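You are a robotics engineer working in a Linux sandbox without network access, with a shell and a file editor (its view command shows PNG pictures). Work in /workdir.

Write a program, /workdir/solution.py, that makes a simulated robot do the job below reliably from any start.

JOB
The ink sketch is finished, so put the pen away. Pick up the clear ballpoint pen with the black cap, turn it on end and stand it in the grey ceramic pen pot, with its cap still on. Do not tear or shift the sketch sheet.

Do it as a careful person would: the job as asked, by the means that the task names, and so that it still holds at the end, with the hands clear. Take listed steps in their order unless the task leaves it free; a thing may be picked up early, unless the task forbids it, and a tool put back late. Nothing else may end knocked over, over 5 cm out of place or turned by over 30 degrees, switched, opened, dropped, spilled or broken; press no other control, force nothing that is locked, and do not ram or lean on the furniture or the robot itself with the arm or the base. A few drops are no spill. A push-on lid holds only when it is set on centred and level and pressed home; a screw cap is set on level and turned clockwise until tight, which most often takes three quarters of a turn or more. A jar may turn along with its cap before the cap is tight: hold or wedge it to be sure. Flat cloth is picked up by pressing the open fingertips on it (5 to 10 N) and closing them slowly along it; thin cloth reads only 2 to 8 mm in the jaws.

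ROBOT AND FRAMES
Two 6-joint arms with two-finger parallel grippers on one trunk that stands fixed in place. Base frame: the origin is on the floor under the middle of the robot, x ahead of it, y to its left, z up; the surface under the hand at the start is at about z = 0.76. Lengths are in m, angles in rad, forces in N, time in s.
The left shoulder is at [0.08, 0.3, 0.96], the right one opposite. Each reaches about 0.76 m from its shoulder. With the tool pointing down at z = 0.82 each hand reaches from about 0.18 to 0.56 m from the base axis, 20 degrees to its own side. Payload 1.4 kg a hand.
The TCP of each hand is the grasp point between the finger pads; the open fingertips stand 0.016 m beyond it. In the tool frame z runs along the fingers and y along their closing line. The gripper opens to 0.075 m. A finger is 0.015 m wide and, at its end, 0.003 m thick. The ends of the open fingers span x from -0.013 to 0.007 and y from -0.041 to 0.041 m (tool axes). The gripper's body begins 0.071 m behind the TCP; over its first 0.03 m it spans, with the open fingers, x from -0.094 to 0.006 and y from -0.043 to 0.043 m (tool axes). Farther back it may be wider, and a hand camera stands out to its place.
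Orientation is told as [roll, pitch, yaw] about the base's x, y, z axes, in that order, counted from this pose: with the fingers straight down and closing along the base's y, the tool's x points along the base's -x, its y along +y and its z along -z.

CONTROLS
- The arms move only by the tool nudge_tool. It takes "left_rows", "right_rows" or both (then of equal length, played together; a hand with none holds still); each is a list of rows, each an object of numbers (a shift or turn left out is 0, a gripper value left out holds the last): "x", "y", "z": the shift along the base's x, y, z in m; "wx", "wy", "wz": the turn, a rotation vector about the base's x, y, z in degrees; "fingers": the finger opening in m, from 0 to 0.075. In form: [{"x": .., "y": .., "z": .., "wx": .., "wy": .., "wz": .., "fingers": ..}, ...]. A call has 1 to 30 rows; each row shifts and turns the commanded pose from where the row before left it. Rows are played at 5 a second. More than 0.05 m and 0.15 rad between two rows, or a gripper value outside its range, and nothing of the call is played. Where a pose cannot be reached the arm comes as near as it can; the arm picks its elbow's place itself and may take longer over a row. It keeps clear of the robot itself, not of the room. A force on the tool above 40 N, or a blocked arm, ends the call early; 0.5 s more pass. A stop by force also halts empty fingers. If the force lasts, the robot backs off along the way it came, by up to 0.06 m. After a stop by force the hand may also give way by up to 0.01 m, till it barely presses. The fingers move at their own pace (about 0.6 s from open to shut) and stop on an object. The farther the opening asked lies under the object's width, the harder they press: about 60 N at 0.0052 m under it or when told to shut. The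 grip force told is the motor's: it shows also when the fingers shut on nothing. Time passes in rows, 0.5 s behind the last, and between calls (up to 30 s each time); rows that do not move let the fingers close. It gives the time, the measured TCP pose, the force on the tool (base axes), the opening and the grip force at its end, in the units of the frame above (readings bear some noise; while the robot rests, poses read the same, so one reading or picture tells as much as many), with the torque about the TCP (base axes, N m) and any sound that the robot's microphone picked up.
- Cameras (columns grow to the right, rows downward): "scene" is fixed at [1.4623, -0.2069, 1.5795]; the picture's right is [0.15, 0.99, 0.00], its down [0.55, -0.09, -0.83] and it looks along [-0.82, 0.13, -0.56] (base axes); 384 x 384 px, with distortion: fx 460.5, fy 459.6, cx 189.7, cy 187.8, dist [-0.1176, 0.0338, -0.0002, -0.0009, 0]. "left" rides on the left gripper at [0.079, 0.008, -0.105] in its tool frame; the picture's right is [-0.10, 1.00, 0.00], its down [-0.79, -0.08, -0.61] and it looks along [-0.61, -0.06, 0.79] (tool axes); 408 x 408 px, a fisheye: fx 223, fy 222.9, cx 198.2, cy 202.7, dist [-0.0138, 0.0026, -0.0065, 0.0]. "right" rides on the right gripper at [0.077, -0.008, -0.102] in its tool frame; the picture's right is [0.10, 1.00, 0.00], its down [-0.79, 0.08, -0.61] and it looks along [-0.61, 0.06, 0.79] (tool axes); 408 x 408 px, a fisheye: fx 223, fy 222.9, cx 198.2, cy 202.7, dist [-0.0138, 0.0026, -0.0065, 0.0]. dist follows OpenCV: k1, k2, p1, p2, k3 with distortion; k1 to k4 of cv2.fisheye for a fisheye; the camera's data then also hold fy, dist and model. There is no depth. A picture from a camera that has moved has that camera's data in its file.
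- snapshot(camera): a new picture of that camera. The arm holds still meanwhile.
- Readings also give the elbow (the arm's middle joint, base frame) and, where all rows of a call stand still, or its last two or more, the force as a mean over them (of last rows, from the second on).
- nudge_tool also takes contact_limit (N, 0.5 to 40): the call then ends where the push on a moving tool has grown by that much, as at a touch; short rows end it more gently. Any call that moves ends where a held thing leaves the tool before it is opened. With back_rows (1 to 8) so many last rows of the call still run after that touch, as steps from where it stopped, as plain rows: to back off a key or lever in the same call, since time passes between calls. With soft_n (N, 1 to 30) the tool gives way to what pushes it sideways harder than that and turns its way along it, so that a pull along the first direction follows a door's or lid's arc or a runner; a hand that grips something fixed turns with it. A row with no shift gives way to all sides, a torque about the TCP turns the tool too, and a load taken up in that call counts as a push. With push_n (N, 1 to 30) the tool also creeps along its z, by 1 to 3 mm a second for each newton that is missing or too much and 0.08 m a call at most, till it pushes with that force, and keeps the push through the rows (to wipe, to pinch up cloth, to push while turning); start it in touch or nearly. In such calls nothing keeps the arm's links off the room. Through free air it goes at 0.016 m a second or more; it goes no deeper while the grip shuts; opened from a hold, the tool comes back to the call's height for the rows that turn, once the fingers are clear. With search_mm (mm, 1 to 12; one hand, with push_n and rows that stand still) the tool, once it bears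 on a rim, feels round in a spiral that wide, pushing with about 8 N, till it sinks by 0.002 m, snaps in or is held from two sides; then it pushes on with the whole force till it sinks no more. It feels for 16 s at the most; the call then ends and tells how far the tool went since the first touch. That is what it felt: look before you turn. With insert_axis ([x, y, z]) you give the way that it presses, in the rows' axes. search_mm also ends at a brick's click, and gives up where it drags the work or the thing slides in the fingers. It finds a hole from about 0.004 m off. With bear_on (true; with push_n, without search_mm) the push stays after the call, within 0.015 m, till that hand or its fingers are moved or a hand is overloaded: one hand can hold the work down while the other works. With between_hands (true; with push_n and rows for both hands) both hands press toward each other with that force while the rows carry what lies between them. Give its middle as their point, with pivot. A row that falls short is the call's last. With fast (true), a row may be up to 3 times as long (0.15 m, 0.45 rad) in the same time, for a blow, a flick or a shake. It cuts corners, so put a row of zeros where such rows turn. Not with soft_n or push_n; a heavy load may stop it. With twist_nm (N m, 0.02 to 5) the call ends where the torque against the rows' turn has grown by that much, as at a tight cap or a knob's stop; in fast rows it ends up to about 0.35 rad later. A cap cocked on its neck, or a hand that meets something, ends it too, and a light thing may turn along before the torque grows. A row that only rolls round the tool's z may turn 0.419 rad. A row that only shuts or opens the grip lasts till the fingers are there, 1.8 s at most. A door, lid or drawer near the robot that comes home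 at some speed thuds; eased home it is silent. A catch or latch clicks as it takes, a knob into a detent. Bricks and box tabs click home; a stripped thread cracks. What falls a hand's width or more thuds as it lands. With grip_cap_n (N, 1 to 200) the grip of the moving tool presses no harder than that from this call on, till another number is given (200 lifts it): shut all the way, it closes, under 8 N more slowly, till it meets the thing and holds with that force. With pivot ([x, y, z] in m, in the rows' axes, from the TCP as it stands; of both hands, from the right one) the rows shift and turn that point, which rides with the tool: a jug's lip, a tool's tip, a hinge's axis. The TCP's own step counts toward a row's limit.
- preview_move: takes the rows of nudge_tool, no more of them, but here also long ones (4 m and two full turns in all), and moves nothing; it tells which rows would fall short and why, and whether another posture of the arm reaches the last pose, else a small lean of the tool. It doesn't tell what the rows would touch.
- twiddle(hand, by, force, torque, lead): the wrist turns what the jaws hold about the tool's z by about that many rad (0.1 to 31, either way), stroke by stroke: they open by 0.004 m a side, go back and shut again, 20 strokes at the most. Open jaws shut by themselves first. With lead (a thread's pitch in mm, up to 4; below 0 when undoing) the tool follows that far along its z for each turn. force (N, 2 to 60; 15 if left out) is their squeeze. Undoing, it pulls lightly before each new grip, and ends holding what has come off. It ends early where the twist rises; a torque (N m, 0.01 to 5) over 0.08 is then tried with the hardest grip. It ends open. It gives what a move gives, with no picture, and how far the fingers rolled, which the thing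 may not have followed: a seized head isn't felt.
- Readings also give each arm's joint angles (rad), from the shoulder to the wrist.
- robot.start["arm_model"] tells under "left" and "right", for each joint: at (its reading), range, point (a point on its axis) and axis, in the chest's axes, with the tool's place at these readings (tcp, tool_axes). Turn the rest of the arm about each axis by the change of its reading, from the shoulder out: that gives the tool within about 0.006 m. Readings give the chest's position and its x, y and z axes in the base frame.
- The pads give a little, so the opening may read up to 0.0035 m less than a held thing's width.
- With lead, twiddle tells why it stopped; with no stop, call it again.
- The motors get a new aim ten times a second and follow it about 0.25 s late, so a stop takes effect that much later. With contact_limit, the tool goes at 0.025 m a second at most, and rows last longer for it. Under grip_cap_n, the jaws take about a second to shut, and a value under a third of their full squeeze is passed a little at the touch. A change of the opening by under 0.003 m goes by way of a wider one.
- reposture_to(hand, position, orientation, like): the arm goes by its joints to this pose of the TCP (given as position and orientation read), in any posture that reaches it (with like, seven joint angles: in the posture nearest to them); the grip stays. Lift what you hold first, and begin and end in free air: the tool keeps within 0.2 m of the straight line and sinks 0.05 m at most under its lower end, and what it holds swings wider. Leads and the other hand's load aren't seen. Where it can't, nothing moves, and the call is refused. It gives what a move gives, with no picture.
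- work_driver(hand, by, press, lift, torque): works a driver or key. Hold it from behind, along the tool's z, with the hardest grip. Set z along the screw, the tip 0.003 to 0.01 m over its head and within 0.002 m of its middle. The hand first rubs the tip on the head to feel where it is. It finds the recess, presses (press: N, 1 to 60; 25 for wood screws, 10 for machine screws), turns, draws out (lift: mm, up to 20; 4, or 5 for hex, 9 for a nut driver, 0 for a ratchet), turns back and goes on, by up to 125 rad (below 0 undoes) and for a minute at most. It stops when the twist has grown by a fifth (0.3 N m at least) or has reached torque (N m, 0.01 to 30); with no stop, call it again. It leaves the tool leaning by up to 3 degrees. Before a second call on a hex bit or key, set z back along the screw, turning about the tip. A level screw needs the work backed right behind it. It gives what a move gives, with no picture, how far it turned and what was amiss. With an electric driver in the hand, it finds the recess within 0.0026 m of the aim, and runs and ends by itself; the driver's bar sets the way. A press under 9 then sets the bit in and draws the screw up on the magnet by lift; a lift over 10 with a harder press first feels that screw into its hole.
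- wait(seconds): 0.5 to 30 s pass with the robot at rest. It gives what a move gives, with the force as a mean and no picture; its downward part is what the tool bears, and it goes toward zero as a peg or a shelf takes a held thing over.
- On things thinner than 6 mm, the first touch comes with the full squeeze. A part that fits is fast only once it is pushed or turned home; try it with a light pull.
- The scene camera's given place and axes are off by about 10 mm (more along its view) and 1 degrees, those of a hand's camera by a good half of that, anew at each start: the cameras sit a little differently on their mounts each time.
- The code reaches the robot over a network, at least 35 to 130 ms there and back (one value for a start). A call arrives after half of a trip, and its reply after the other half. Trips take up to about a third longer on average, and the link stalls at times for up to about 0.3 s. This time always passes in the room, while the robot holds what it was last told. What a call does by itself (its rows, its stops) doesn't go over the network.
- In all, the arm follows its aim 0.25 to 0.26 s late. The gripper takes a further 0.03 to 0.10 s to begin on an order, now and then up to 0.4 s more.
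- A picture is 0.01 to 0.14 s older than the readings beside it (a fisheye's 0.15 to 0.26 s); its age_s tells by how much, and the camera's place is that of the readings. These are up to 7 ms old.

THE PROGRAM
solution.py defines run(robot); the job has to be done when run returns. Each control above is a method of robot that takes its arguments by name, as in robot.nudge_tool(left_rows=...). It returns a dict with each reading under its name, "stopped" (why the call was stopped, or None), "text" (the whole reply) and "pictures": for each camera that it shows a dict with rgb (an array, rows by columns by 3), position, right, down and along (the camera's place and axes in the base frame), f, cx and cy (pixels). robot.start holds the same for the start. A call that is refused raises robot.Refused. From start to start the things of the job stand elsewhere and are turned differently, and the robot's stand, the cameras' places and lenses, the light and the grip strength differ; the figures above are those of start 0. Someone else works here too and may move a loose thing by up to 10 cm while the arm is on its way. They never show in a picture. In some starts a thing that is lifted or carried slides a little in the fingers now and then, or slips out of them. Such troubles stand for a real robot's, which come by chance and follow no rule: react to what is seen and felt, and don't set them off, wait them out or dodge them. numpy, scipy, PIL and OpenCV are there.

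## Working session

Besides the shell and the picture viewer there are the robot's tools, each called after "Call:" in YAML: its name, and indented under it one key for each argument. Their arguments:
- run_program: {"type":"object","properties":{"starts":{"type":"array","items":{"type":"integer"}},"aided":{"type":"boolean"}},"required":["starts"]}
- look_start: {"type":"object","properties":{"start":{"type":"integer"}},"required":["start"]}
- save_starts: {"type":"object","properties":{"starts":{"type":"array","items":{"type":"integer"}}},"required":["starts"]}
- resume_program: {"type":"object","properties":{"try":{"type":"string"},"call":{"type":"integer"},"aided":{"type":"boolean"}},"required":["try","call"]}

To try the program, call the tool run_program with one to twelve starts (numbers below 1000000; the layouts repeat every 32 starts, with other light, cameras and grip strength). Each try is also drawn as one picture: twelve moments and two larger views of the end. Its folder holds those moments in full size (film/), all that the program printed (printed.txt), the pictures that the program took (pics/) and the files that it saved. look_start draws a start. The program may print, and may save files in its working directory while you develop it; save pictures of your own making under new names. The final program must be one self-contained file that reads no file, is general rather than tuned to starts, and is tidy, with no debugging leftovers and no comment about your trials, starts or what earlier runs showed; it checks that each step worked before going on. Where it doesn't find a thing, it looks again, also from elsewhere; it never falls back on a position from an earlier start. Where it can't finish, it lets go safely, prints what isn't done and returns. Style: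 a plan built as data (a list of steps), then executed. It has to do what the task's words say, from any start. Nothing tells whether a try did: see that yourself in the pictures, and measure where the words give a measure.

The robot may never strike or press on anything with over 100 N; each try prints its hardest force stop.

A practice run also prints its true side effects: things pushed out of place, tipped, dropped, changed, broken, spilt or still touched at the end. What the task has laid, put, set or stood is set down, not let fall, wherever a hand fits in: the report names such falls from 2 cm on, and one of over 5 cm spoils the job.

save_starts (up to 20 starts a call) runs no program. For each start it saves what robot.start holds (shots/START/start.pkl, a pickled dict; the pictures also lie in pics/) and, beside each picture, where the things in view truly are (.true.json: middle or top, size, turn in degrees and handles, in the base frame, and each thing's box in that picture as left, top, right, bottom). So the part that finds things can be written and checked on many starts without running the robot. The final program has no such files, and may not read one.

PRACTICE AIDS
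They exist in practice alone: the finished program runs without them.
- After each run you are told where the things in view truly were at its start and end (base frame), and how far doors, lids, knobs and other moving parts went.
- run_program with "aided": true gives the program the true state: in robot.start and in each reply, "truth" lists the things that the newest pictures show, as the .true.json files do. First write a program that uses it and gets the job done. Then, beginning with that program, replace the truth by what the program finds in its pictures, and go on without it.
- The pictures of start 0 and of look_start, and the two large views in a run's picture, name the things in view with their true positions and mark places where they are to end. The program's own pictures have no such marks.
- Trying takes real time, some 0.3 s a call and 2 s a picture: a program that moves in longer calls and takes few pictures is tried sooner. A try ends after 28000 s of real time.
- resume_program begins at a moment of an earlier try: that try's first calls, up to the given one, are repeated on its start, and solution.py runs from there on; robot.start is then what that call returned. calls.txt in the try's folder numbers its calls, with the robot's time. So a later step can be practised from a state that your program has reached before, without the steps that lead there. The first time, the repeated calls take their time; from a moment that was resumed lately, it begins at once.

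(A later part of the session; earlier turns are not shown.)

```bash
cd /workdir && cat src/c_pen.py src/d_pot.py src/e_table.py
```

```text
# ---------------------------------------------------------------- finding the pen

def valley(view, layer, points, sideways):
    """How much lower a layer is at the points than on the lower of their two sides."""
    return np.fmin(view.sample(layer, points + sideways), view.sample(layer, points - sideways)) \
        - view.sample(layer, points)


def pen_score(view, middles, headings, contrast=1.0):
    """0 to 1: is there a black cap at each middle, with a clear, inked barrel running on from it?"""
    along = level(headings)[:, None]
    across = level(headings + np.pi / 2)[:, None]
    middles = middles[:, None]
    pixel = np.linalg.norm(middles - view.place, axis=-1, keepdims=True) / view.focal[0]

    cap = middles + np.linspace(-0.014, 0.014, 5)[:, None] * along
    core = np.fmin(*(view.sample(view.light, cap + side * 0.002 * across) for side in (-1, 1)))
    flank = np.fmin(*(view.sample(view.light, cap + side * (0.008 + pixel) * across) for side in (-1, 1)))
    narrow = seen_mean(np.clip((flank - core) / (0.5 * contrast), 0, 1), 0.5)
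    beyond = view.sample(view.light, middles + np.array([-0.034, -0.030, 0.029, 0.033])[:, None] * along)
    short = seen_mean(np.clip((beyond - seen_mean(core, 0.1)[:, None]) / 0.5, 0, 1), 0.5)

    barrel = middles + np.linspace(0.042, 0.124, 18)[:, None] * along
    ink = valley(view, view.light, barrel, (0.002 + 1.3 * pixel) * across)
    grey = valley(view, view.warmth, barrel, (0.004 + 1.3 * pixel) * across)
    line = seen_mean(np.clip((np.maximum(ink, 0) / 0.25 + np.maximum(grey, 0) / 0.15) / contrast, 0, 1), 0.6)
    return narrow * (0.4 + 0.6 * short) * line


def lies_on_table(view, middle, heading):
    """0 to 1: is there wood or paper on both sides of such a pen?"""
    line = middle + np.linspace(-0.025, 0.14, 20)[:, None] * level(heading)
    sides = [view.sample(view.surface, line + side * 0.016 * level(heading + np.pi / 2)) for side in (-1, 1)]
    return float(np.clip((min(seen_mean(side, 0.25, 0.7) for side in sides) - 0.3) / 0.45, 0, 1))


def dark_spots(view, count):
    """The places on the table that look most like something small and black."""
    step = 0.002
    points = table_points(step) + (PEN_AXIS_Z - TABLE_Z) * UP
    offset = points - view.place
    light = view.sample(view.light, points)
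    seen = np.isfinite(light) & (np.hypot(offset[..., 0], offset[..., 1]) < -2.2 * offset[..., 2])
    light = np.where(seen, light, 0).astype(np.float32)
    closed = cv2.morphologyEx(light, cv2.MORPH_CLOSE, cv2.getStructuringElement(cv2.MORPH_ELLIPSE, (13, 13)))
    dark = ndimage.gaussian_filter(np.clip(closed - light, 0, 1.2) * seen, 0.005 / step)
    surface = ndimage.uniform_filter(np.where(seen, view.sample(view.surface, points), 0.5), 21)
    dark *= np.clip((surface - 0.3) / 0.35, 0, 1)
    peaks = (dark == ndimage.maximum_filter(dark, 7)) & (dark > 0.15)
    return points[peaks][np.argsort(-dark[peaks])[:count]]


def best_pen_near(view, middle, headings, forward, sideways, contrast=1.0):
    heading, a, b = grid(headings, forward, sideways)
    middles = middle + a[:, None] * level(heading) + b[:, None] * level(heading + np.pi / 2)
    scores = pen_score(view, middles, heading, contrast)
    best = np.argmax(scores)
    return middles[best], heading[best], scores[best]


def cap_middle(view, middle, heading):
    """Slide a cap's length along the pen to where it covers the dark stretch best."""
    along, across = level(heading), level(heading + np.pi / 2)
    stations = np.arange(-0.050, 0.0501, 0.001)
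    strip = middle + stations[:, None, None] * along + np.linspace(-0.002, 0.002, 5)[:, None] * across
    light = seen_mean(view.sample(view.light, strip), 0.5, np.nan)
    if np.isfinite(light).sum() < 40:
        return middle
    black, bright = np.nanpercentile(light, [20, 85])
    dark = np.nan_to_num(np.clip(2 - 4 * (light - black) / (bright - black + 0.01), -1, 1))
    cover = np.convolve(dark, np.hanning(round(CAP * 1000) + 18) ** 0.3, "same")
    return middle + stations[np.argmax(cover)] * along


def polish_pen(view, middle, heading):
    """The pen's exact place, from a rough one."""
    middle, heading, _ = best_pen_near(view, middle, heading + np.radians(np.arange(-3, 3.1, 0.75)),
                                       [-0.006, 0, 0.006], np.arange(-0.004, 0.0041, 0.001), 2.0)
    middle, heading, _ = best_pen_near(view, cap_middle(view, middle, heading),
                                       heading + np.radians(np.arange(-1.5, 1.6, 0.25)),
                                       [0], np.arange(-0.002, 0.0021, 0.0005), 4.0)
    score = float(pen_score(view, middle[None], np.array([heading]))[0])
    return Pen(middle + CAP / 2 * level(heading), wrap(heading), score)


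def find_pen(view, near=None):
    """The pen where it lies on the table, or None. A place where it was seen last is tried first."""
    if near is not None:
        middle, heading, _ = best_pen_near(
            view, near.mouth - CAP / 2 * level(near.heading), near.heading + np.radians(np.arange(-9, 9.1, 1.5)),
            np.arange(-0.036, 0.037, 0.009), np.arange(-0.03, 0.031, 0.002))
        pen = polish_pen(view, middle, heading)
        if pen.score > 0.5:
            return pen
    found = []
    for spot in dark_spots(view, 12):
        middle, heading, score = best_pen_near(view, spot, np.radians(np.arange(0, 360, 1.5)),
                                               [-0.008, 0, 0.008], [-0.003, 0, 0.003])
        if score > 0.2:
            pen = polish_pen(view, middle, heading)
            found.append(pen._replace(score=pen.score * lies_on_table(view, middle, heading)))
    pen = max(found, key=lambda p: p.score, default=None)
    return pen if pen and pen.score > 0.55 else None


# ---------------------------------------------------------------- finding the pot

def pot_frame(view, rim, axis):
    """Unit vectors in the plane of the opening: away from the camera, and across."""
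    across = unit(np.cross(axis, rim - view.place))
    return np.cross(across, axis), across


def pot_outline(view, rim, axis, grow=0.0):
    """Points round the pot's silhouette, for one rim or a column of them."""
    away, across = pot_frame(view, rim, axis)
    lean = np.arcsin(np.minimum(POT_RADIUS / np.abs(((rim - view.place) * away).sum(-1)), 0.6))[..., None]
    arc, side = np.linspace(-1, 1, 15), np.linspace(0.1, 0.85, 8)
    edge = np.pi / 2 + lean
    angle = np.concatenate([arc * edge, edge + 0 * side, -edge + 0 * side,
                            np.pi + arc[2:-2] * (np.pi - edge)], -1)[..., None]
    depth = np.concatenate([0 * arc - grow, side * POT_HEIGHT, side * POT_HEIGHT,
                            0 * arc[2:-2] + POT_HEIGHT - 0.002 + grow])[:, None]
    radial = np.cos(angle) * away[..., None, :] + np.sin(angle) * across[..., None, :]
    return rim[..., None, :] + (POT_RADIUS + grow) * radial - depth * axis


def pot_ring(view, rim, axis, radius):
    """Points round the opening, beginning on the far side."""
    away, across = pot_frame(view, rim, axis)
    angle = np.radians(np.arange(0, 360, 15))[:, None]
    return rim[..., None, :] + radius * (np.cos(angle) * away[..., None, :] + np.sin(angle) * across[..., None, :])


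def pot_score(view, rim, axis, slack):
    """0 to 1: is there a grey cylinder of the pot's size under each rim, standing on the table?"""
    inside, outside = (pot_outline(view, rim, axis, side * slack) for side in (-1, 1))
    warmth = view.sample(view.warmth, inside)
    warmer = (view.sample(view.warmth, outside) - warmth) / 0.1
    differs = np.abs(view.sample(view.light, outside) - view.sample(view.light, inside)) / 0.4
    edge = np.clip(np.maximum(warmer, np.minimum(differs, 0.7)), 0, 1) * np.clip((0.22 - warmth) / 0.12, 0, 1)
    mouth = pot_ring(view, rim, axis, 0.016)[..., ::3, :]
    body = np.concatenate([mouth - depth * axis for depth in (0, 0.025, 0.05, 0.07)], -2)
    grey = seen_mean(np.clip((0.2 - view.sample(view.warmth, body)) / 0.1, 0, 1), 0.2)
    dark = seen_mean(np.clip((np.log(190) - view.sample(view.light, mouth)) / 0.3, 0, 1), 0.3)
    footing = seen_mean(view.sample(view.surface, outside[..., -11:, :]), 0.3, 0.8)
    return seen_mean(edge, 0.3) * grey * dark * (0.4 + 0.6 * footing)


def fit_pot(view, rim):
    """Pull the pot's outline and the inner edge of its lip onto the edges in the picture."""
    def shape(values, grow=0.0):
        centre, axis = rim + values[:3], unit(np.append(values[3:], 1.0))
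        return view.project(np.vstack([pot_outline(view, centre, axis, grow),
                                       pot_ring(view, centre, axis, POT_RADIUS - POT_WALL - grow)]))

    values = np.zeros(5)
    scale = view.focal[0] / np.linalg.norm(rim - view.place)
    for reach in (0.012, 0.007, 0.004, 0.003):
        pixels = shape(values)
        tangent = unit(np.gradient(pixels, axis=0))
        normal = unit(shape(values, 0.002) - pixels)
        ring = slice(len(pixels) - 24, None)
        across = tangent[ring] @ [[0, 1], [-1, 0]]
        normal[ring] = across * -np.sign((across * normal[ring]).sum(-1, keepdims=True))
        offsets = np.linspace(-1, 1, 25) * max(reach * scale, 2.0)
        probes = pixels[:, None] + offsets[:, None] * normal[:, None]
        inner, outer = probes - normal[:, None], probes + normal[:, None]
        brighter = view.read(view.light, outer) - view.read(view.light, inner)
        strength = 3 * (view.read(view.warmth, outer) - view.read(view.warmth, inner)) + 0.4 * np.abs(brighter)
        strength[ring] = brighter[ring] * (reach < 0.005)
        strength = np.nan_to_num(strength * view.read(view.clear, inner) * view.read(view.clear, outer))
        best = strength.argmax(axis=1)
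        weight = np.clip(strength.max(axis=1) / 0.3, 0, 1) * np.isfinite(view.read(view.light, pixels))
        edges = probes[np.arange(len(best)), best]

        def misfit(v):
            return np.concatenate([weight * ((shape(v) - edges) * normal).sum(-1), v / [0.1, 0.1, 0.015, 0.06, 0.06]])

        values = least_squares(misfit, values, loss="cauchy", x_scale=[0.01, 0.01, 0.01, 0.1, 0.1]).x
    return rim + values[:3], unit(np.append(values[3:], 1.0))


def find_pot(view, near=None):
    """The pot, anywhere on the table or within a few centimetres of a given rim, or None."""
    if near is None:
        step = 0.007
        rims = table_points(step).reshape(-1, 3) + POT_HEIGHT * UP
        rims = rims[view.sample(view.warmth, rims) < 0.2]
    else:
        step = 0.005
        rims = near + np.stack(grid(*[np.arange(-0.03, 0.031, step)] * 2, [-0.01, 0, 0.01]), -1)
    scores = pot_score(view, rims, UP, step)
    found = []
    while len(found) < 3 and len(scores) and scores.max() > 0.35:
        start = rims[np.argmax(scores)]
        scores[np.linalg.norm(rims - start, axis=1) < 0.06] = 0
        rim, axis = fit_pot(view, start)
        slack = 0.001 + 2 * np.linalg.norm(rim - view.place) / view.focal[0]
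        if abs(rim[2] - TABLE_Z - POT_HEIGHT) < 0.05:
            found.append(Pot(rim, axis, float(pot_score(view, rim, axis, slack))))
    pot = max(found, key=lambda p: p.score, default=None)
    return pot if pot and pot.score > 0.55 else None


# ---------------------------------------------------------------- free room on the table

class TableMap:
    """How far each place is from the table's edge and from things, as the nearest camera saw it."""

    STEP = 0.004

    def __init__(self, views, pen):
        points = table_points(self.STEP)
        self.origin = points[0, 0]
        nearest = np.full(points.shape[:2], np.inf)
        wood, flat = np.zeros((2,) + nearest.shape, bool)
        for view in views:
            surface = view.sample(view.surface, points)
            distance = np.linalg.norm(points - view.place, axis=-1)
            better = np.isfinite(surface) & (distance < np.minimum(nearest, 0.6))
            nearest[better] = distance[better]
            flat[better] = surface[better] > 0.5
            wood[better] = view.sample(view.wood, points[better]) > 0.5
        self.paper = ndimage.binary_opening(ndimage.binary_closing(flat & ~wood), np.ones((7, 7)))
        free = flat & (wood | ndimage.binary_dilation(self.paper, iterations=2))
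        if pen is not None:
            offset = points - pen.mouth
            along, across = offset @ level(pen.heading), offset @ level(pen.heading + np.pi / 2)
            free |= (np.abs(across) < 0.022) & (along > -CAP - 0.02) & (along < BARREL + 0.02)
        free = ~ndimage.binary_opening(~free, np.ones((2, 2)))
        regions, _ = ndimage.label(ndimage.binary_opening(free, np.ones((7, 7))))
        top = np.zeros(free.shape, np.uint8)
        if regions.any():
            largest = regions == np.argmax(np.bincount(regions.ravel())[1:]) + 1
            cv2.fillConvexPoly(top, cv2.convexHull(np.argwhere(largest)[:, ::-1].astype(np.int32)), 1)
        things = ndimage.binary_erosion(top, iterations=4) & np.isfinite(nearest) & ~free
        bulky = ndimage.binary_opening(things, np.ones((4, 4)))
        self.clearance = ndimage.distance_transform_edt(free & (top > 0)) * self.STEP
        self.headroom = ndimage.distance_transform_edt(~bulky) * self.STEP if bulky.any() else np.ones(free.shape)

    def at(self, layer, points):
        cells = np.moveaxis((np.asarray(points) - self.origin)[..., :2] / self.STEP, -1, 0)
        return ndimage.map_coordinates(layer.astype(float), cells, order=0, mode="nearest")
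```

```bash
cd /workdir && cat dev/base.py dev/e4.py dev/data.py dev/vis.py dev/mont.py; ls runs
```

```text
import numpy as np, pickle, cv2
from scipy.spatial.transform import Rotation as Rot
np.set_printoptions(precision=4,suppress=True,linewidth=200)
DOWN=np.diag([-1.,1,-1]); UP=np.array([0,0,1.])
def unit(v):
    v=np.asarray(v,float); return v/np.linalg.norm(v)
def rot(v): return Rot.from_rotvec(v).as_matrix()
def rotvec(R): return Rot.from_matrix(R).as_rotvec()
def ik(hand,p,R):
    """joint angles (j1,j2,j4,j5,yaw,roll) and stretch"""
    sy=0.3 if hand=='left' else -0.3
    W=p-0.1663*R[:,2]-0.044*R[:,0]-np.array([0.06,sy,0.96])
    az=np.arctan2(W[1],W[0]); Ra=rot(-az*UP)@R
    z=Ra[:,2]; e=np.arctan2(z[2],z[0]); yaw=np.arcsin(z[1])
    x0=np.array([np.sin(e),0,-np.cos(e)])
    roll=np.arctan2(np.cross(x0,Ra[:,0])@z,x0@Ra[:,0])
    a=np.hypot(W[0],W[1])-0.02-0.074*np.cos(e); b=W[2]-0.074*np.sin(e)
    D=np.hypot(a,b); L1,L2=0.264,np.hypot(.245,.06)
    c=np.clip((D*D-L1*L1-L2*L2)/(2*L1*L2),-1,1); bend=np.arccos(c)
    e1=np.arctan2(b,a)+np.arctan2(L2*np.sin(bend),L1+L2*np.cos(bend))
    e2=e1-bend-np.arctan2(.06,.245)
    return np.array([az,np.pi/2-e1,e1-e2,e2-e,yaw,roll]),D
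class Rec:
    def __init__(s,r): s.r=r; s.log=[('start',{},r.start)]; s.start=r.start; s.Refused=r.Refused
    def __getattr__(s,n):
        f=getattr(s.r,n)
        def g(**k):
            o=f(**k); s.log.append((n,k,o)); return o
        return g
    def save(s): pickle.dump(s.log,open('log.pkl','wb'))
def pose(o,h): return np.array(o[h+'_position']),Rot.from_euler('xyz',o[h+'_orientation']).as_matrix()@DOWN
def rows_to(p0,R0,p1,R1,step=0.04,turn=0.13,fingers=None):
    w=rotvec(R1@R0.T); d=p1-p0
    n=int(max(1,np.ceil(np.linalg.norm(d)/step),np.ceil(np.linalg.norm(w)/turn)))
    r=dict(zip(['x','y','z','wx','wy','wz'],map(float,np.r_[d/n,np.degrees(w)/n])))
    if fingers is not None: r['fingers']=fingers
    return [dict(r) for _ in range(n)]
def thing(o,n):
    for t in o.get('truth',[]) if isinstance(o.get('truth'),list) else o.get('truth',{}).get('things',[]):
        if t['name']==n: return t
def tool(xdir,tilt):
    """x along xdir (horizontal), z leaning by tilt toward xdir"""
    x=unit([xdir[0],xdir[1],0]); z=-UP; y=np.cross(z,x)
    return np.c_[x*np.cos(tilt)-z*np.sin(tilt),y,z*np.cos(tilt)+x*np.sin(tilt)]
def run(robot):
    r=Rec(robot)
    try: main(r)
    finally: r.save()
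class Arm:
    def __init__(s,r,h):
        s.r=r; s.h=h; s.o=r.start; s.cp,s.cR=pose(r.start,h); s.home=(s.cp+0.05*UP,s.cR)
    @property
    def p(s): return pose(s.o,s.h)[0]
    @property
    def R(s): return pose(s.o,s.h)[1]
    def go(s,p,R,say=True,**k):
        kk={a:k.pop(a) for a in ('step','fingers') if a in k}
        rows=rows_to(s.cp,s.cR,p,R,**kk)
        for i in range(0,len(rows),30):
            s.o=s.r.nudge_tool(**{s.h+'_rows':rows[i:i+30]},**k)
        s.cp,s.cR=p,R; o=s.o
        if o['stopped']: print(s.h,'t',o['time'],'at',s.p,'err',((s.p-p)*1000).round(1),np.degrees(rotvec(s.R@R.T)).round(1),'F',o[s.h+'_force'],o['stopped'],o[s.h+'_gripper_width'],o[s.h+'_grip_force'])
    def settle(s,p,R,n=4):
        for i in range(n):
            e=p-s.p; e[2]=0
            if np.linalg.norm(e)<0.001: break
            s.go(s.cp+e,s.cR,say=False)
    def touch(s):
        stall=0; z=s.p[2]; zs=[z]
        for i in range(25):
            s.go(s.cp-0.002*UP,s.cR,say=False); zs.append(s.p[2])
            if len(zs)>4 and zs[-4]-zs[-1]<0.001: break
        print('touch',(np.array(zs)*1000).round(1)); return zs[-4]
def state(r,cam,tag):
    o=r.snapshot(camera=cam)
    print(tag,[(t['name'],t['centre'],t.get('yaw'),t.get('tilt')) for t in o['truth'] if t['name'] in('ballpoint pen','pen cap')]); return o
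def pick(r,a,g,R):
    a.go(np.r_[g[:2],0.88],R,fingers=0.03); state(r,a.h,'hover')
    t=np.r_[g[:2],0.776+0.018]-0.012*R[:,2]*[1,1,0]
    a.go(t,R); a.settle(t,R); state(r,a.h,'low')
    z=a.touch(); state(r,a.h,'touch')
    c=a.cp.copy(); a.go(c+0.04*UP,R); a.go(c+0.012*UP,R)
    zs=[]
    for i in range(12):
        e=a.p[2]-(z+0.001); zs.append(a.p[2])
        if e<0.0004: break
        a.go(a.cp-min(max(0.6*e,0.0005),0.004)*UP,R,say=False)
    print('2nd',(np.array(zs)*1000).round(1))
    a.go(a.cp,R,fingers=0.0,grip_cap_n=25); a.go(a.cp,R); state(r,a.h,'shut')
    assert a.o[a.h+'_gripper_width']>0.003
    a.go(a.cp+0.07*UP,R); state(r,a.h,'lifted')
def tl(yaw,pitch): return rot(np.radians(yaw)*UP)@rot([0,-np.radians(pitch),0])@DOWN
def main(r):
    o=r.start; L=Arm(r,'left'); Rt=Arm(r,'right')
    pen=np.array(thing(o,'ballpoint pen')['centre']); cap=np.array(thing(o,'pen cap')['centre']); pot=np.array(thing(o,'pen pot')['centre'])
    Rt.go(*Rt.home); L.go(*L.home)
    Rt.go(np.array([0.38,-0.25,1.06]),tl(0,32)); state(r,'right','s')
    Rt.go(np.array([0.34,-0.12,1.04]),tl(35,12)); state(r,'right','s')
    Rt.go(*Rt.home)
    L.go(np.array([0.38,0.22,1.04]),tl(-20,22)); state(r,'left','s')
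    L.go(np.array([0.30,0.32,1.04]),tl(0,0)); state(r,'left','s')
    u=unit(np.r_[(cap-pen)[:2],0]); g=pen+0.027*u
    pick(r,L,g,tool(u,np.radians(-18)))
    if pen[0]<0.35:
        A=L; R=tl(-100,18); g=np.array([0.36,0.36,0.85]); sy=0.3
    else:
        A=Rt; R=tl(-50,18); g=np.array([pen[0]-0.135,pen[1]-0.13 if pen[0]<0.55 else pen[1]-0.12,0.85]); sy=-0.3
    L.go(g,R); state(r,'left','relay'); L.go(g-0.055*UP,R); L.touch(); 
    L.go(L.cp,R,fingers=0.025); state(r,'left','laid'); L.go(L.cp+0.1*UP,R); o=state(r,'left','left it')
    L.go(*L.home,fingers=0.075)
    pen=np.array(thing(o,'ballpoint pen')['centre']); cap=np.array(thing(o,'pen cap')['centre'])
    u=unit(np.r_[(cap-pen)[:2],0]); g=pen+0.027*u
    pick(r,A,g,tool(-u,np.radians(20)))
    A.go(np.r_[A.cp[:2],0.93],A.cR)
    f=unit(np.r_[pot[:2]-[0.06,sy],0]); R=tool(-f,-np.radians(70))
    top=np.r_[pot[:2],0.875]+0.1*UP-0.012*R[:,2]
    A.go(top-0.12*f,R); state(r,A.h,'before'); A.go(top-0.07*f,R); state(r,A.h,'before'); r.snapshot(camera='scene')
    A.go(top,R); A.settle(top,R); state(r,A.h,'over'); r.snapshot(camera='scene')
    A.go(A.cp-0.05*UP,R); state(r,A.h,'in')
    A.go(A.cp-0.045*UP,R); A.touch(); state(r,A.h,'floor');  r.snapshot(camera='scene')
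    A.go(A.cp+0.008*UP,R); A.go(A.cp,R,fingers=0.05); state(r,A.h,'open')
    A.go(A.cp-0.09*R[:,2],R); state(r,A.h,'back'); r.snapshot(camera='scene')
    A.go(A.cp+0.12*UP,tool(-f,-np.radians(50))); state(r,A.h,'up')
import pickle,glob,os,json,numpy as np
def shots(path):
    """(index, camera, picture, readings, truth) for every picture of a logged try"""
    L=pickle.load(open(path+'/log.pkl','rb')); last=None; out=[]
    for i,(n,k,o) in enumerate(L):
        if 'left_position' in o: last=o
        for c,p in o.get('pictures',{}).items():
            out.append((i,c,p,last,{t['name']:t for t in o.get('truth',[])}))
    return out
import sys,os,pickle,json,time,glob
sys.path.insert(0,'/workdir/dev')
import numpy as np, cv2
from PIL import Image
from data import shots
src=''.join(open(f).read() for f in sorted(glob.glob('/workdir/src/*.py')))
exec(compile(src,'src','exec'))
np.set_printoptions(precision=4,suppress=True,linewidth=200)
def rd(o,h): return np.array(o[h+'_position']),Rotation.from_euler('xyz',o[h+'_orientation']).as_matrix()@np.diag([-1.,1,-1]),o[h+'_gripper_width']
def mk(c,pic,o,mounts=None):
    v=View(pic)
    if c!='scene':
        m=Mount() if mounts is None else mounts.setdefault(c,Mount())
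        t,A,w=rd(o,c); m.learn(v,t,A,w); v.shift=m.shift
        v.place=v.place+A@m.shift; v.hide_gripper(t,A,w)
    v.rgb=pic['rgb']; return v
def starts():
    for s in sorted(map(int,os.listdir('/workdir/shots'))):
        d=pickle.load(open(f'/workdir/shots/{s}/start.pkl','rb')); T={}
        for c in ('scene','left','right'):
            for t in json.load(open(f'/workdir/shots/{s}/pics/000_{c}.true.json'))['things']: T[t['name']]=t
        for c,p in d['pictures'].items(): yield s,c,p,d,T
def pen_err(p,T):
    if p is None: return None
    if 'pen cap' not in T or 'ballpoint pen' not in T: return '?',round(p.score,2)
    a,b=np.array(T['ballpoint pen']['centre']),np.array(T['pen cap']['centre']); h=azimuth(a-b); e=p.mouth-(b+0.019*level(h))
    return 'al %.0f lat %.0f ang %.1f s %.2f'%(e@level(h)*1e3,e@level(h+np.pi/2)*1e3,np.degrees(wrap(p.heading-h)),p.score)
def pot_err(p,T):
    if p is None: return None
    if 'pen pot' not in T: return '?',p.rim,round(p.score,2)
    return '%s ax %s s %.2f'%(((p.rim-T['pen pot']['centre']-0.045*UP)*1e3).round(),np.degrees(p.axis[:2]).round(),p.score)
def draw(v,pen=None,pot=None,k=2,txt=''):
    im=cv2.resize(np.ascontiguousarray(v.rgb),None,fx=k,fy=k,interpolation=cv2.INTER_CUBIC)
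    def dots(P,c):
        for q in v.project(P): cv2.circle(im,tuple(int(x) for x in (q+.5)*k),1,c,-1)
    if pen: dots(pen.mouth+np.array([-CAP,0,.03,.06,.09,BARREL])[:,None]*level(pen.heading),(255,0,0))
    if pot: dots(pot_outline(v,pot.rim,pot.axis),(255,0,0)); dots(pot_ring(v,pot.rim,pot.axis,POT_RADIUS-POT_WALL),(0,255,0))
    cv2.putText(im,txt,(3,12),0,.45,(255,255,0))
    return cv2.resize(im,(408*k,408*k))
def sheet(ims,cols,out='/workdir/dev/h.png'):
    while len(ims)%cols: ims.append(0*ims[0])
    Image.fromarray(np.vstack([np.hstack(ims[i:i+cols]) for i in range(0,len(ims),cols)])).save(out)
import sys,glob
from PIL import Image,ImageDraw
def mont(fs,out='dev/h.png',cols=4,sz=408):
    M=Image.new('RGB',(sz*cols,sz*((len(fs)+cols-1)//cols)))
    for i,f in enumerate(fs):
        im=Image.open(f).convert('RGB').resize((sz,sz),Image.LANCZOS); ImageDraw.Draw(im).text((3,3),'/'.join(f.split('/')[-3::2]),fill=(255,255,0))
        M.paste(im,(sz*(i%cols),sz*(i//cols)))
    M.save(out)
if __name__=='__main__': mont(sys.argv[3:],cols=int(sys.argv[1]),sz=int(sys.argv[2]))
003_start0
004_start0
005_start0
006_start0
007_start0
007_start18
007_start3
007_start5
```

View /workdir/start0/pics/000_scene.png

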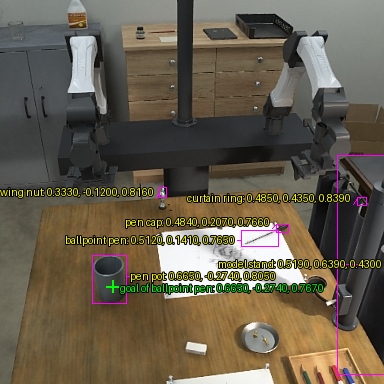

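```bash
cd /workdir && ls runs/007_start3 runs/007_start3/pics runs/007_start3/film; python -c "
import pickle
L=pickle.load(open('runs/007_start3/log.pkl','rb'))
for i,(n,k,o) in enumerate(L):
    if n=='snapshot': print(i,k,end='; ')
print()
print(L[1][2].keys()); print(L[1][2]['text']); print(L[1][2].get('truth'))
print(L[3][2].get('truth'))
"; nproc; free -g
```

```text
runs/007_start3:
calls.txt
film
film.png
log.pkl
pics
printed.txt
solution.py

runs/007_start3/film:
00_0s.png
01_10s.png
02_21s.png
03_32s.png
04_43s.png
05_55s.png
06_60s.png
07_72s.png
08_78s.png
09_85s.png
10_91s.png
11_96s.png

runs/007_start3/pics:
000_left.json
000_left.png
000_right.json
000_right.png
000_scene.json
000_scene.png
004_right.json
004_right.png
007_right.json
007_right.png
010_left.json
010_left.png
012_left.json
012_left.png
015_left.json
015_left.png
020_left.json
020_left.png
025_left.json
025_left.png
039_left.json
039_left.png
041_left.json
041_left.png
044_left.json
044_left.png
058_left.json
058_left.png
061_left.json
061_left.png
065_right.json
065_right.png
068_right.json
068_right.png
084_right.json
084_right.png
094_right.json
094_right.png
096_right.json
096_right.png
100_right.json
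100_right.png
103_right.json
103_right.png
104_scene.json
104_scene.png
107_right.json
107_right.png
108_scene.json
108_scene.png
110_right.json
110_right.png
126_right.json
126_right.png
127_scene.json
127_scene.png
130_right.json
130_right.png
132_right.json
132_right.png
133_scene.json
133_scene.png
135_right.json
135_right.png
4 {'camera': 'right'}; 6 {'camera': 'right'}; 9 {'camera': 'left'}; 11 {'camera': 'left'}; 13 {'camera': 'left'}; 17 {'camera': 'left'}; 22 {'camera': 'left'}; 34 {'camera': 'left'}; 36 {'camera': 'left'}; 38 {'camera': 'left'}; 51 {'camera': 'left'}; 53 {'camera': 'left'}; 56 {'camera': 'right'}; 59 {'camera': 'right'}; 73 {'camera': 'right'}; 82 {'camera': 'right'}; 84 {'camera': 'right'}; 87 {'camera': 'right'}; 89 {'camera': 'right'}; 90 {'camera': 'scene'}; 93 {'camera': 'right'}; 94 {'camera': 'scene'}; 96 {'camera': 'right'}; 110 {'camera': 'right'}; 111 {'camera': 'scene'}; 114 {'camera': 'right'}; 116 {'camera': 'right'}; 117 {'camera': 'scene'}; 119 {'camera': 'right'}; 
dict_keys(['stopped', 'text', 'time', 'left_position', 'left_orientation', 'left_force', 'left_moment', 'left_gripper_width', 'left_grip_force', 'left_joint angles', 'left_elbow', 'right_position', 'right_orientation', 'right_force', 'right_moment', 'right_gripper_width', 'right_grip_force', 'right_joint angles', 'right_elbow', "right joints allow a turn about the tool's z of", 'chest position', 'chest axes', 'truth', 'pictures'])
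time: 1.0
left_position: [0.3976, 0.3006, 0.8856]
left_orientation: [-0.009, -0.002, 0.0]
left_force: [-1.0, 0.9, 1.4]
left_moment: [-0.02, -0.02, 0.03]
left_gripper_width: 0.075
left_grip_force: 0.0
left_joint angles: [-0.005, 0.466, 0.0, 1.627, 1.047, 1.562, -0.005]
left_elbow: [0.199, 0.301, 1.1959]
right_position: [0.3955, -0.3021, 0.929]
right_orientation: [-0.007, 0.007, 0.004]
right_force: [0.2, -0.6, -2.5]
right_moment: [0.0, -0.05, 0.0]
right_gripper_width: 0.075
right_grip_force: 0.0
right_joint angles: [-0.003, 0.433, 0.0, 1.499, 1.215, 1.578, -0.005]
right_elbow: [0.1909, -0.3001, 1.2]
right joints allow a turn about the tool's z of: [2.094, -2.094]
chest position: [-0.0001, -0.0, 0.96]
chest axes: [[1.0, 0.0, 0.0], [0.0, 1.0, 0.0], [0.0, 0.0, 1.0]]
[{'name': 'ballpoint pen', 'centre': [0.562, 0.091, 0.765], 'size': [0.008, 0.008, 0.146], 'yaw': -51.0, 'tilt': 89, 'foot_top_z': [0.76, 0.769]}, {'name': 'pen pot', 'centre': [0.526, -0.393, 0.805], 'size': [0.07, 0.068, 0.09], 'yaw': 177.0, 'tilt': 0, 'foot_top_z': [0.76, 0.85]}, {'name': 'model stand', 'centre': [0.569, 0.589, 0.43], 'size': [0.586, 0.422, 0.86], 'yaw': 0.0, 'tilt': 0, 'foot_top_z': [0.0, 0.86]}, {'name': 'curtain ring', 'centre': [0.395, 0.385, 0.839], 'moves': 'slides', 'axis': [1.0, 0.0, 0.0], 'now': -0.0, 'shut_open': [0.0, -0.094]}, {'name': 'curtain ring', 'centre': [0.353, 0.385, 0.839], 'moves': 'slides', 'axis': [1.0, 0.0, 0.0], 'now': -0.0, 'shut_open': [0.0, -0.056]}, {'name': 'curtain ring', 'centre': [0.31, 0.385, 0.839], 'moves': 'slides', 'axis': [1.0, 0.0, 0.0], 'now': -0.0, 'shut_open': [0.0, -0.017]}, {'name': 'wing nut', 'centre': [0.383, -0.17, 0.816], 'size': [0.039, 0.019, 0.021], 'yaw': 0.0, 'tilt': 0, 'foot_top_z': [0.805, 0.826]}, {'name': 'washer', 'centre': [0.383, -0.17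, 0.804], 'size': [0.021, 0.021, 0.002], 'yaw': 0.0, 'tilt': 0, 'foot_top_z': [0.803, 0.805]}, {'name': 'washer', 'centre': [0.383, -0.17, 0.802], 'size': [0.022, 0.022, 0.002], 'yaw': 0.0, 'tilt': 0, 'foot_top_z': [0.801, 0.803]}, {'name': 'hex lock nut', 'centre': [0.383, -0.17, 0.797], 'size': [0.018, 0.02, 0.008], 'yaw': 0.0, 'tilt': 0, 'foot_top_z': [0.793, 0.801]}, {'name': 'pen cap', 'centre': [0.534, 0.157, 0.766], 'size': [0.011, 0.012, 0.038], 'yaw': -50.0, 'tilt': 89, 'foot_top_z': [0.76, 0.771]}, {'name': 'block magnet', 'centre': [0.51, 0.14, 0.763], 'size': [0.015, 0.005, 0.006], 'yaw': 3.0, 'tilt': 0, 'foot_top_z': [0.76, 0.766]}, {'name': 'block magnet', 'centre': [0.514, -0.187, 0.763], 'size': [0.015, 0.005, 0.006], 'yaw': 24.0, 'tilt': 0, 'foot_top_z': [0.76, 0.766]}, {'name': 'curtain ring', 'centre': [0.618, 0.385, 0.839], 'moves': 'slides', 'axis': [1.0, 0.0, 0.0], 'now': 0.0, 'shut_open': [0.0, -0.305]}, {'name': 'curtain ring', 'centre': [0.696, 0.385, 0.839], 'moves': 'slides', 'axis': [1.0, 0.0, 0.0], 'now': 0.0, 'shut_open': [0.0, -0.379]}, {'name': 'block magnet', 'centre': [0.507, -0.019, 0.763], 'size': [0.015, 0.005, 0.006], 'yaw': 76.0, 'tilt': 0, 'foot_top_z': [0.76, 0.766]}]
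[{'name': 'ballpoint pen', 'centre': [0.562, 0.091, 0.765], 'size': [0.008, 0.008, 0.146], 'yaw': -51.0, 'tilt': 89, 'foot_top_z': [0.76, 0.769]}, {'name': 'pen pot', 'centre': [0.526, -0.393, 0.805], 'size': [0.07, 0.068, 0.09], 'yaw': 177.0, 'tilt': 0, 'foot_top_z': [0.76, 0.85]}, {'name': 'model stand', 'centre': [0.569, 0.589, 0.43], 'size': [0.586, 0.422, 0.86], 'yaw': 0.0, 'tilt': 0, 'foot_top_z': [0.0, 0.86]}, {'name': 'curtain ring', 'centre': [0.395, 0.385, 0.839], 'moves': 'slides', 'axis': [1.0, 0.0, 0.0], 'now': -0.0, 'shut_open': [0.0, -0.094]}, {'name': 'curtain ring', 'centre': [0.353, 0.385, 0.839], 'moves': 'slides', 'axis': [1.0, 0.0, 0.0], 'now': -0.0, 'shut_open': [0.0, -0.056]}, {'name': 'curtain ring', 'centre': [0.31, 0.385, 0.839], 'moves': 'slides', 'axis': [1.0, 0.0, 0.0], 'now': -0.0, 'shut_open': [0.0, -0.017]}, {'name': 'curtain ring', 'centre': [0.618, 0.385, 0.839], 'moves': 'slides', 'axis': [1.0, 0.0, 0.0], 'now': 0.0, 'shut_open': [0.0, -0.305]}, {'name': 'wing nut', 'centre': [0.383, -0.17, 0.816], 'size': [0.039, 0.019, 0.021], 'yaw': 0.0, 'tilt': 0, 'foot_top_z': [0.805, 0.826]}, {'name': 'pen cap', 'centre': [0.534, 0.157, 0.766], 'size': [0.011, 0.012, 0.038], 'yaw': -50.0, 'tilt': 89, 'foot_top_z': [0.76, 0.771]}, {'name': 'block magnet', 'centre': [0.51, 0.14, 0.763], 'size': [0.015, 0.005, 0.006], 'yaw': 3.0, 'tilt': 0, 'foot_top_z': [0.76, 0.766]}, {'name': 'washer', 'centre': [0.383, -0.17, 0.804], 'size': [0.021, 0.021, 0.002], 'yaw': 0.0, 'tilt': 0, 'foot_top_z': [0.803, 0.805]}, {'name': 'washer', 'centre': [0.383, -0.17, 0.802], 'size': [0.022, 0.022, 0.002], 'yaw': 0.0, 'tilt': 0, 'foot_top_z': [0.801, 0.803]}, {'name': 'hex lock nut', 'centre': [0.383, -0.17, 0.797], 'size': [0.018, 0.02, 0.008], 'yaw': 0.0, 'tilt': 0, 'foot_top_z':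 [0.793, 0.801]}, {'name': 'curtain ring', 'centre': [0.696, 0.385, 0.839], 'moves': 'slides', 'axis': [1.0, 0.0, 0.0], 'now': 0.0, 'shut_open': [0.0, -0.379]}, {'name': 'block magnet', 'centre': [0.514, -0.187, 0.763], 'size': [0.015, 0.005, 0.006], 'yaw': 24.0, 'tilt': 0, 'foot_top_z': [0.76, 0.766]}, {'name': 'pebble', 'centre': [0.545, 0.615, 0.917], 'size': [0.074, 0.056, 0.02], 'yaw': 40.0, 'tilt': 0, 'foot_top_z': [0.907, 0.927]}]
2
               total        used        free      shared  buff/cache   available
Mem:               3           0           3           0           0           3
Swap:              0           0           0
```

```bash
cd /workdir && python dev/mont.py 5 330 $(for i in 015_left 020_left 025_left 039_left 041_left 061_left 065_right 084_right 094_right 096_right 100_right 103_right 107_right 110_right 126_right 130_right 132_right 135_right 127_scene 133_scene; do echo runs/007_start3/pics/$i.png; done)
```

```text
(no output)
```

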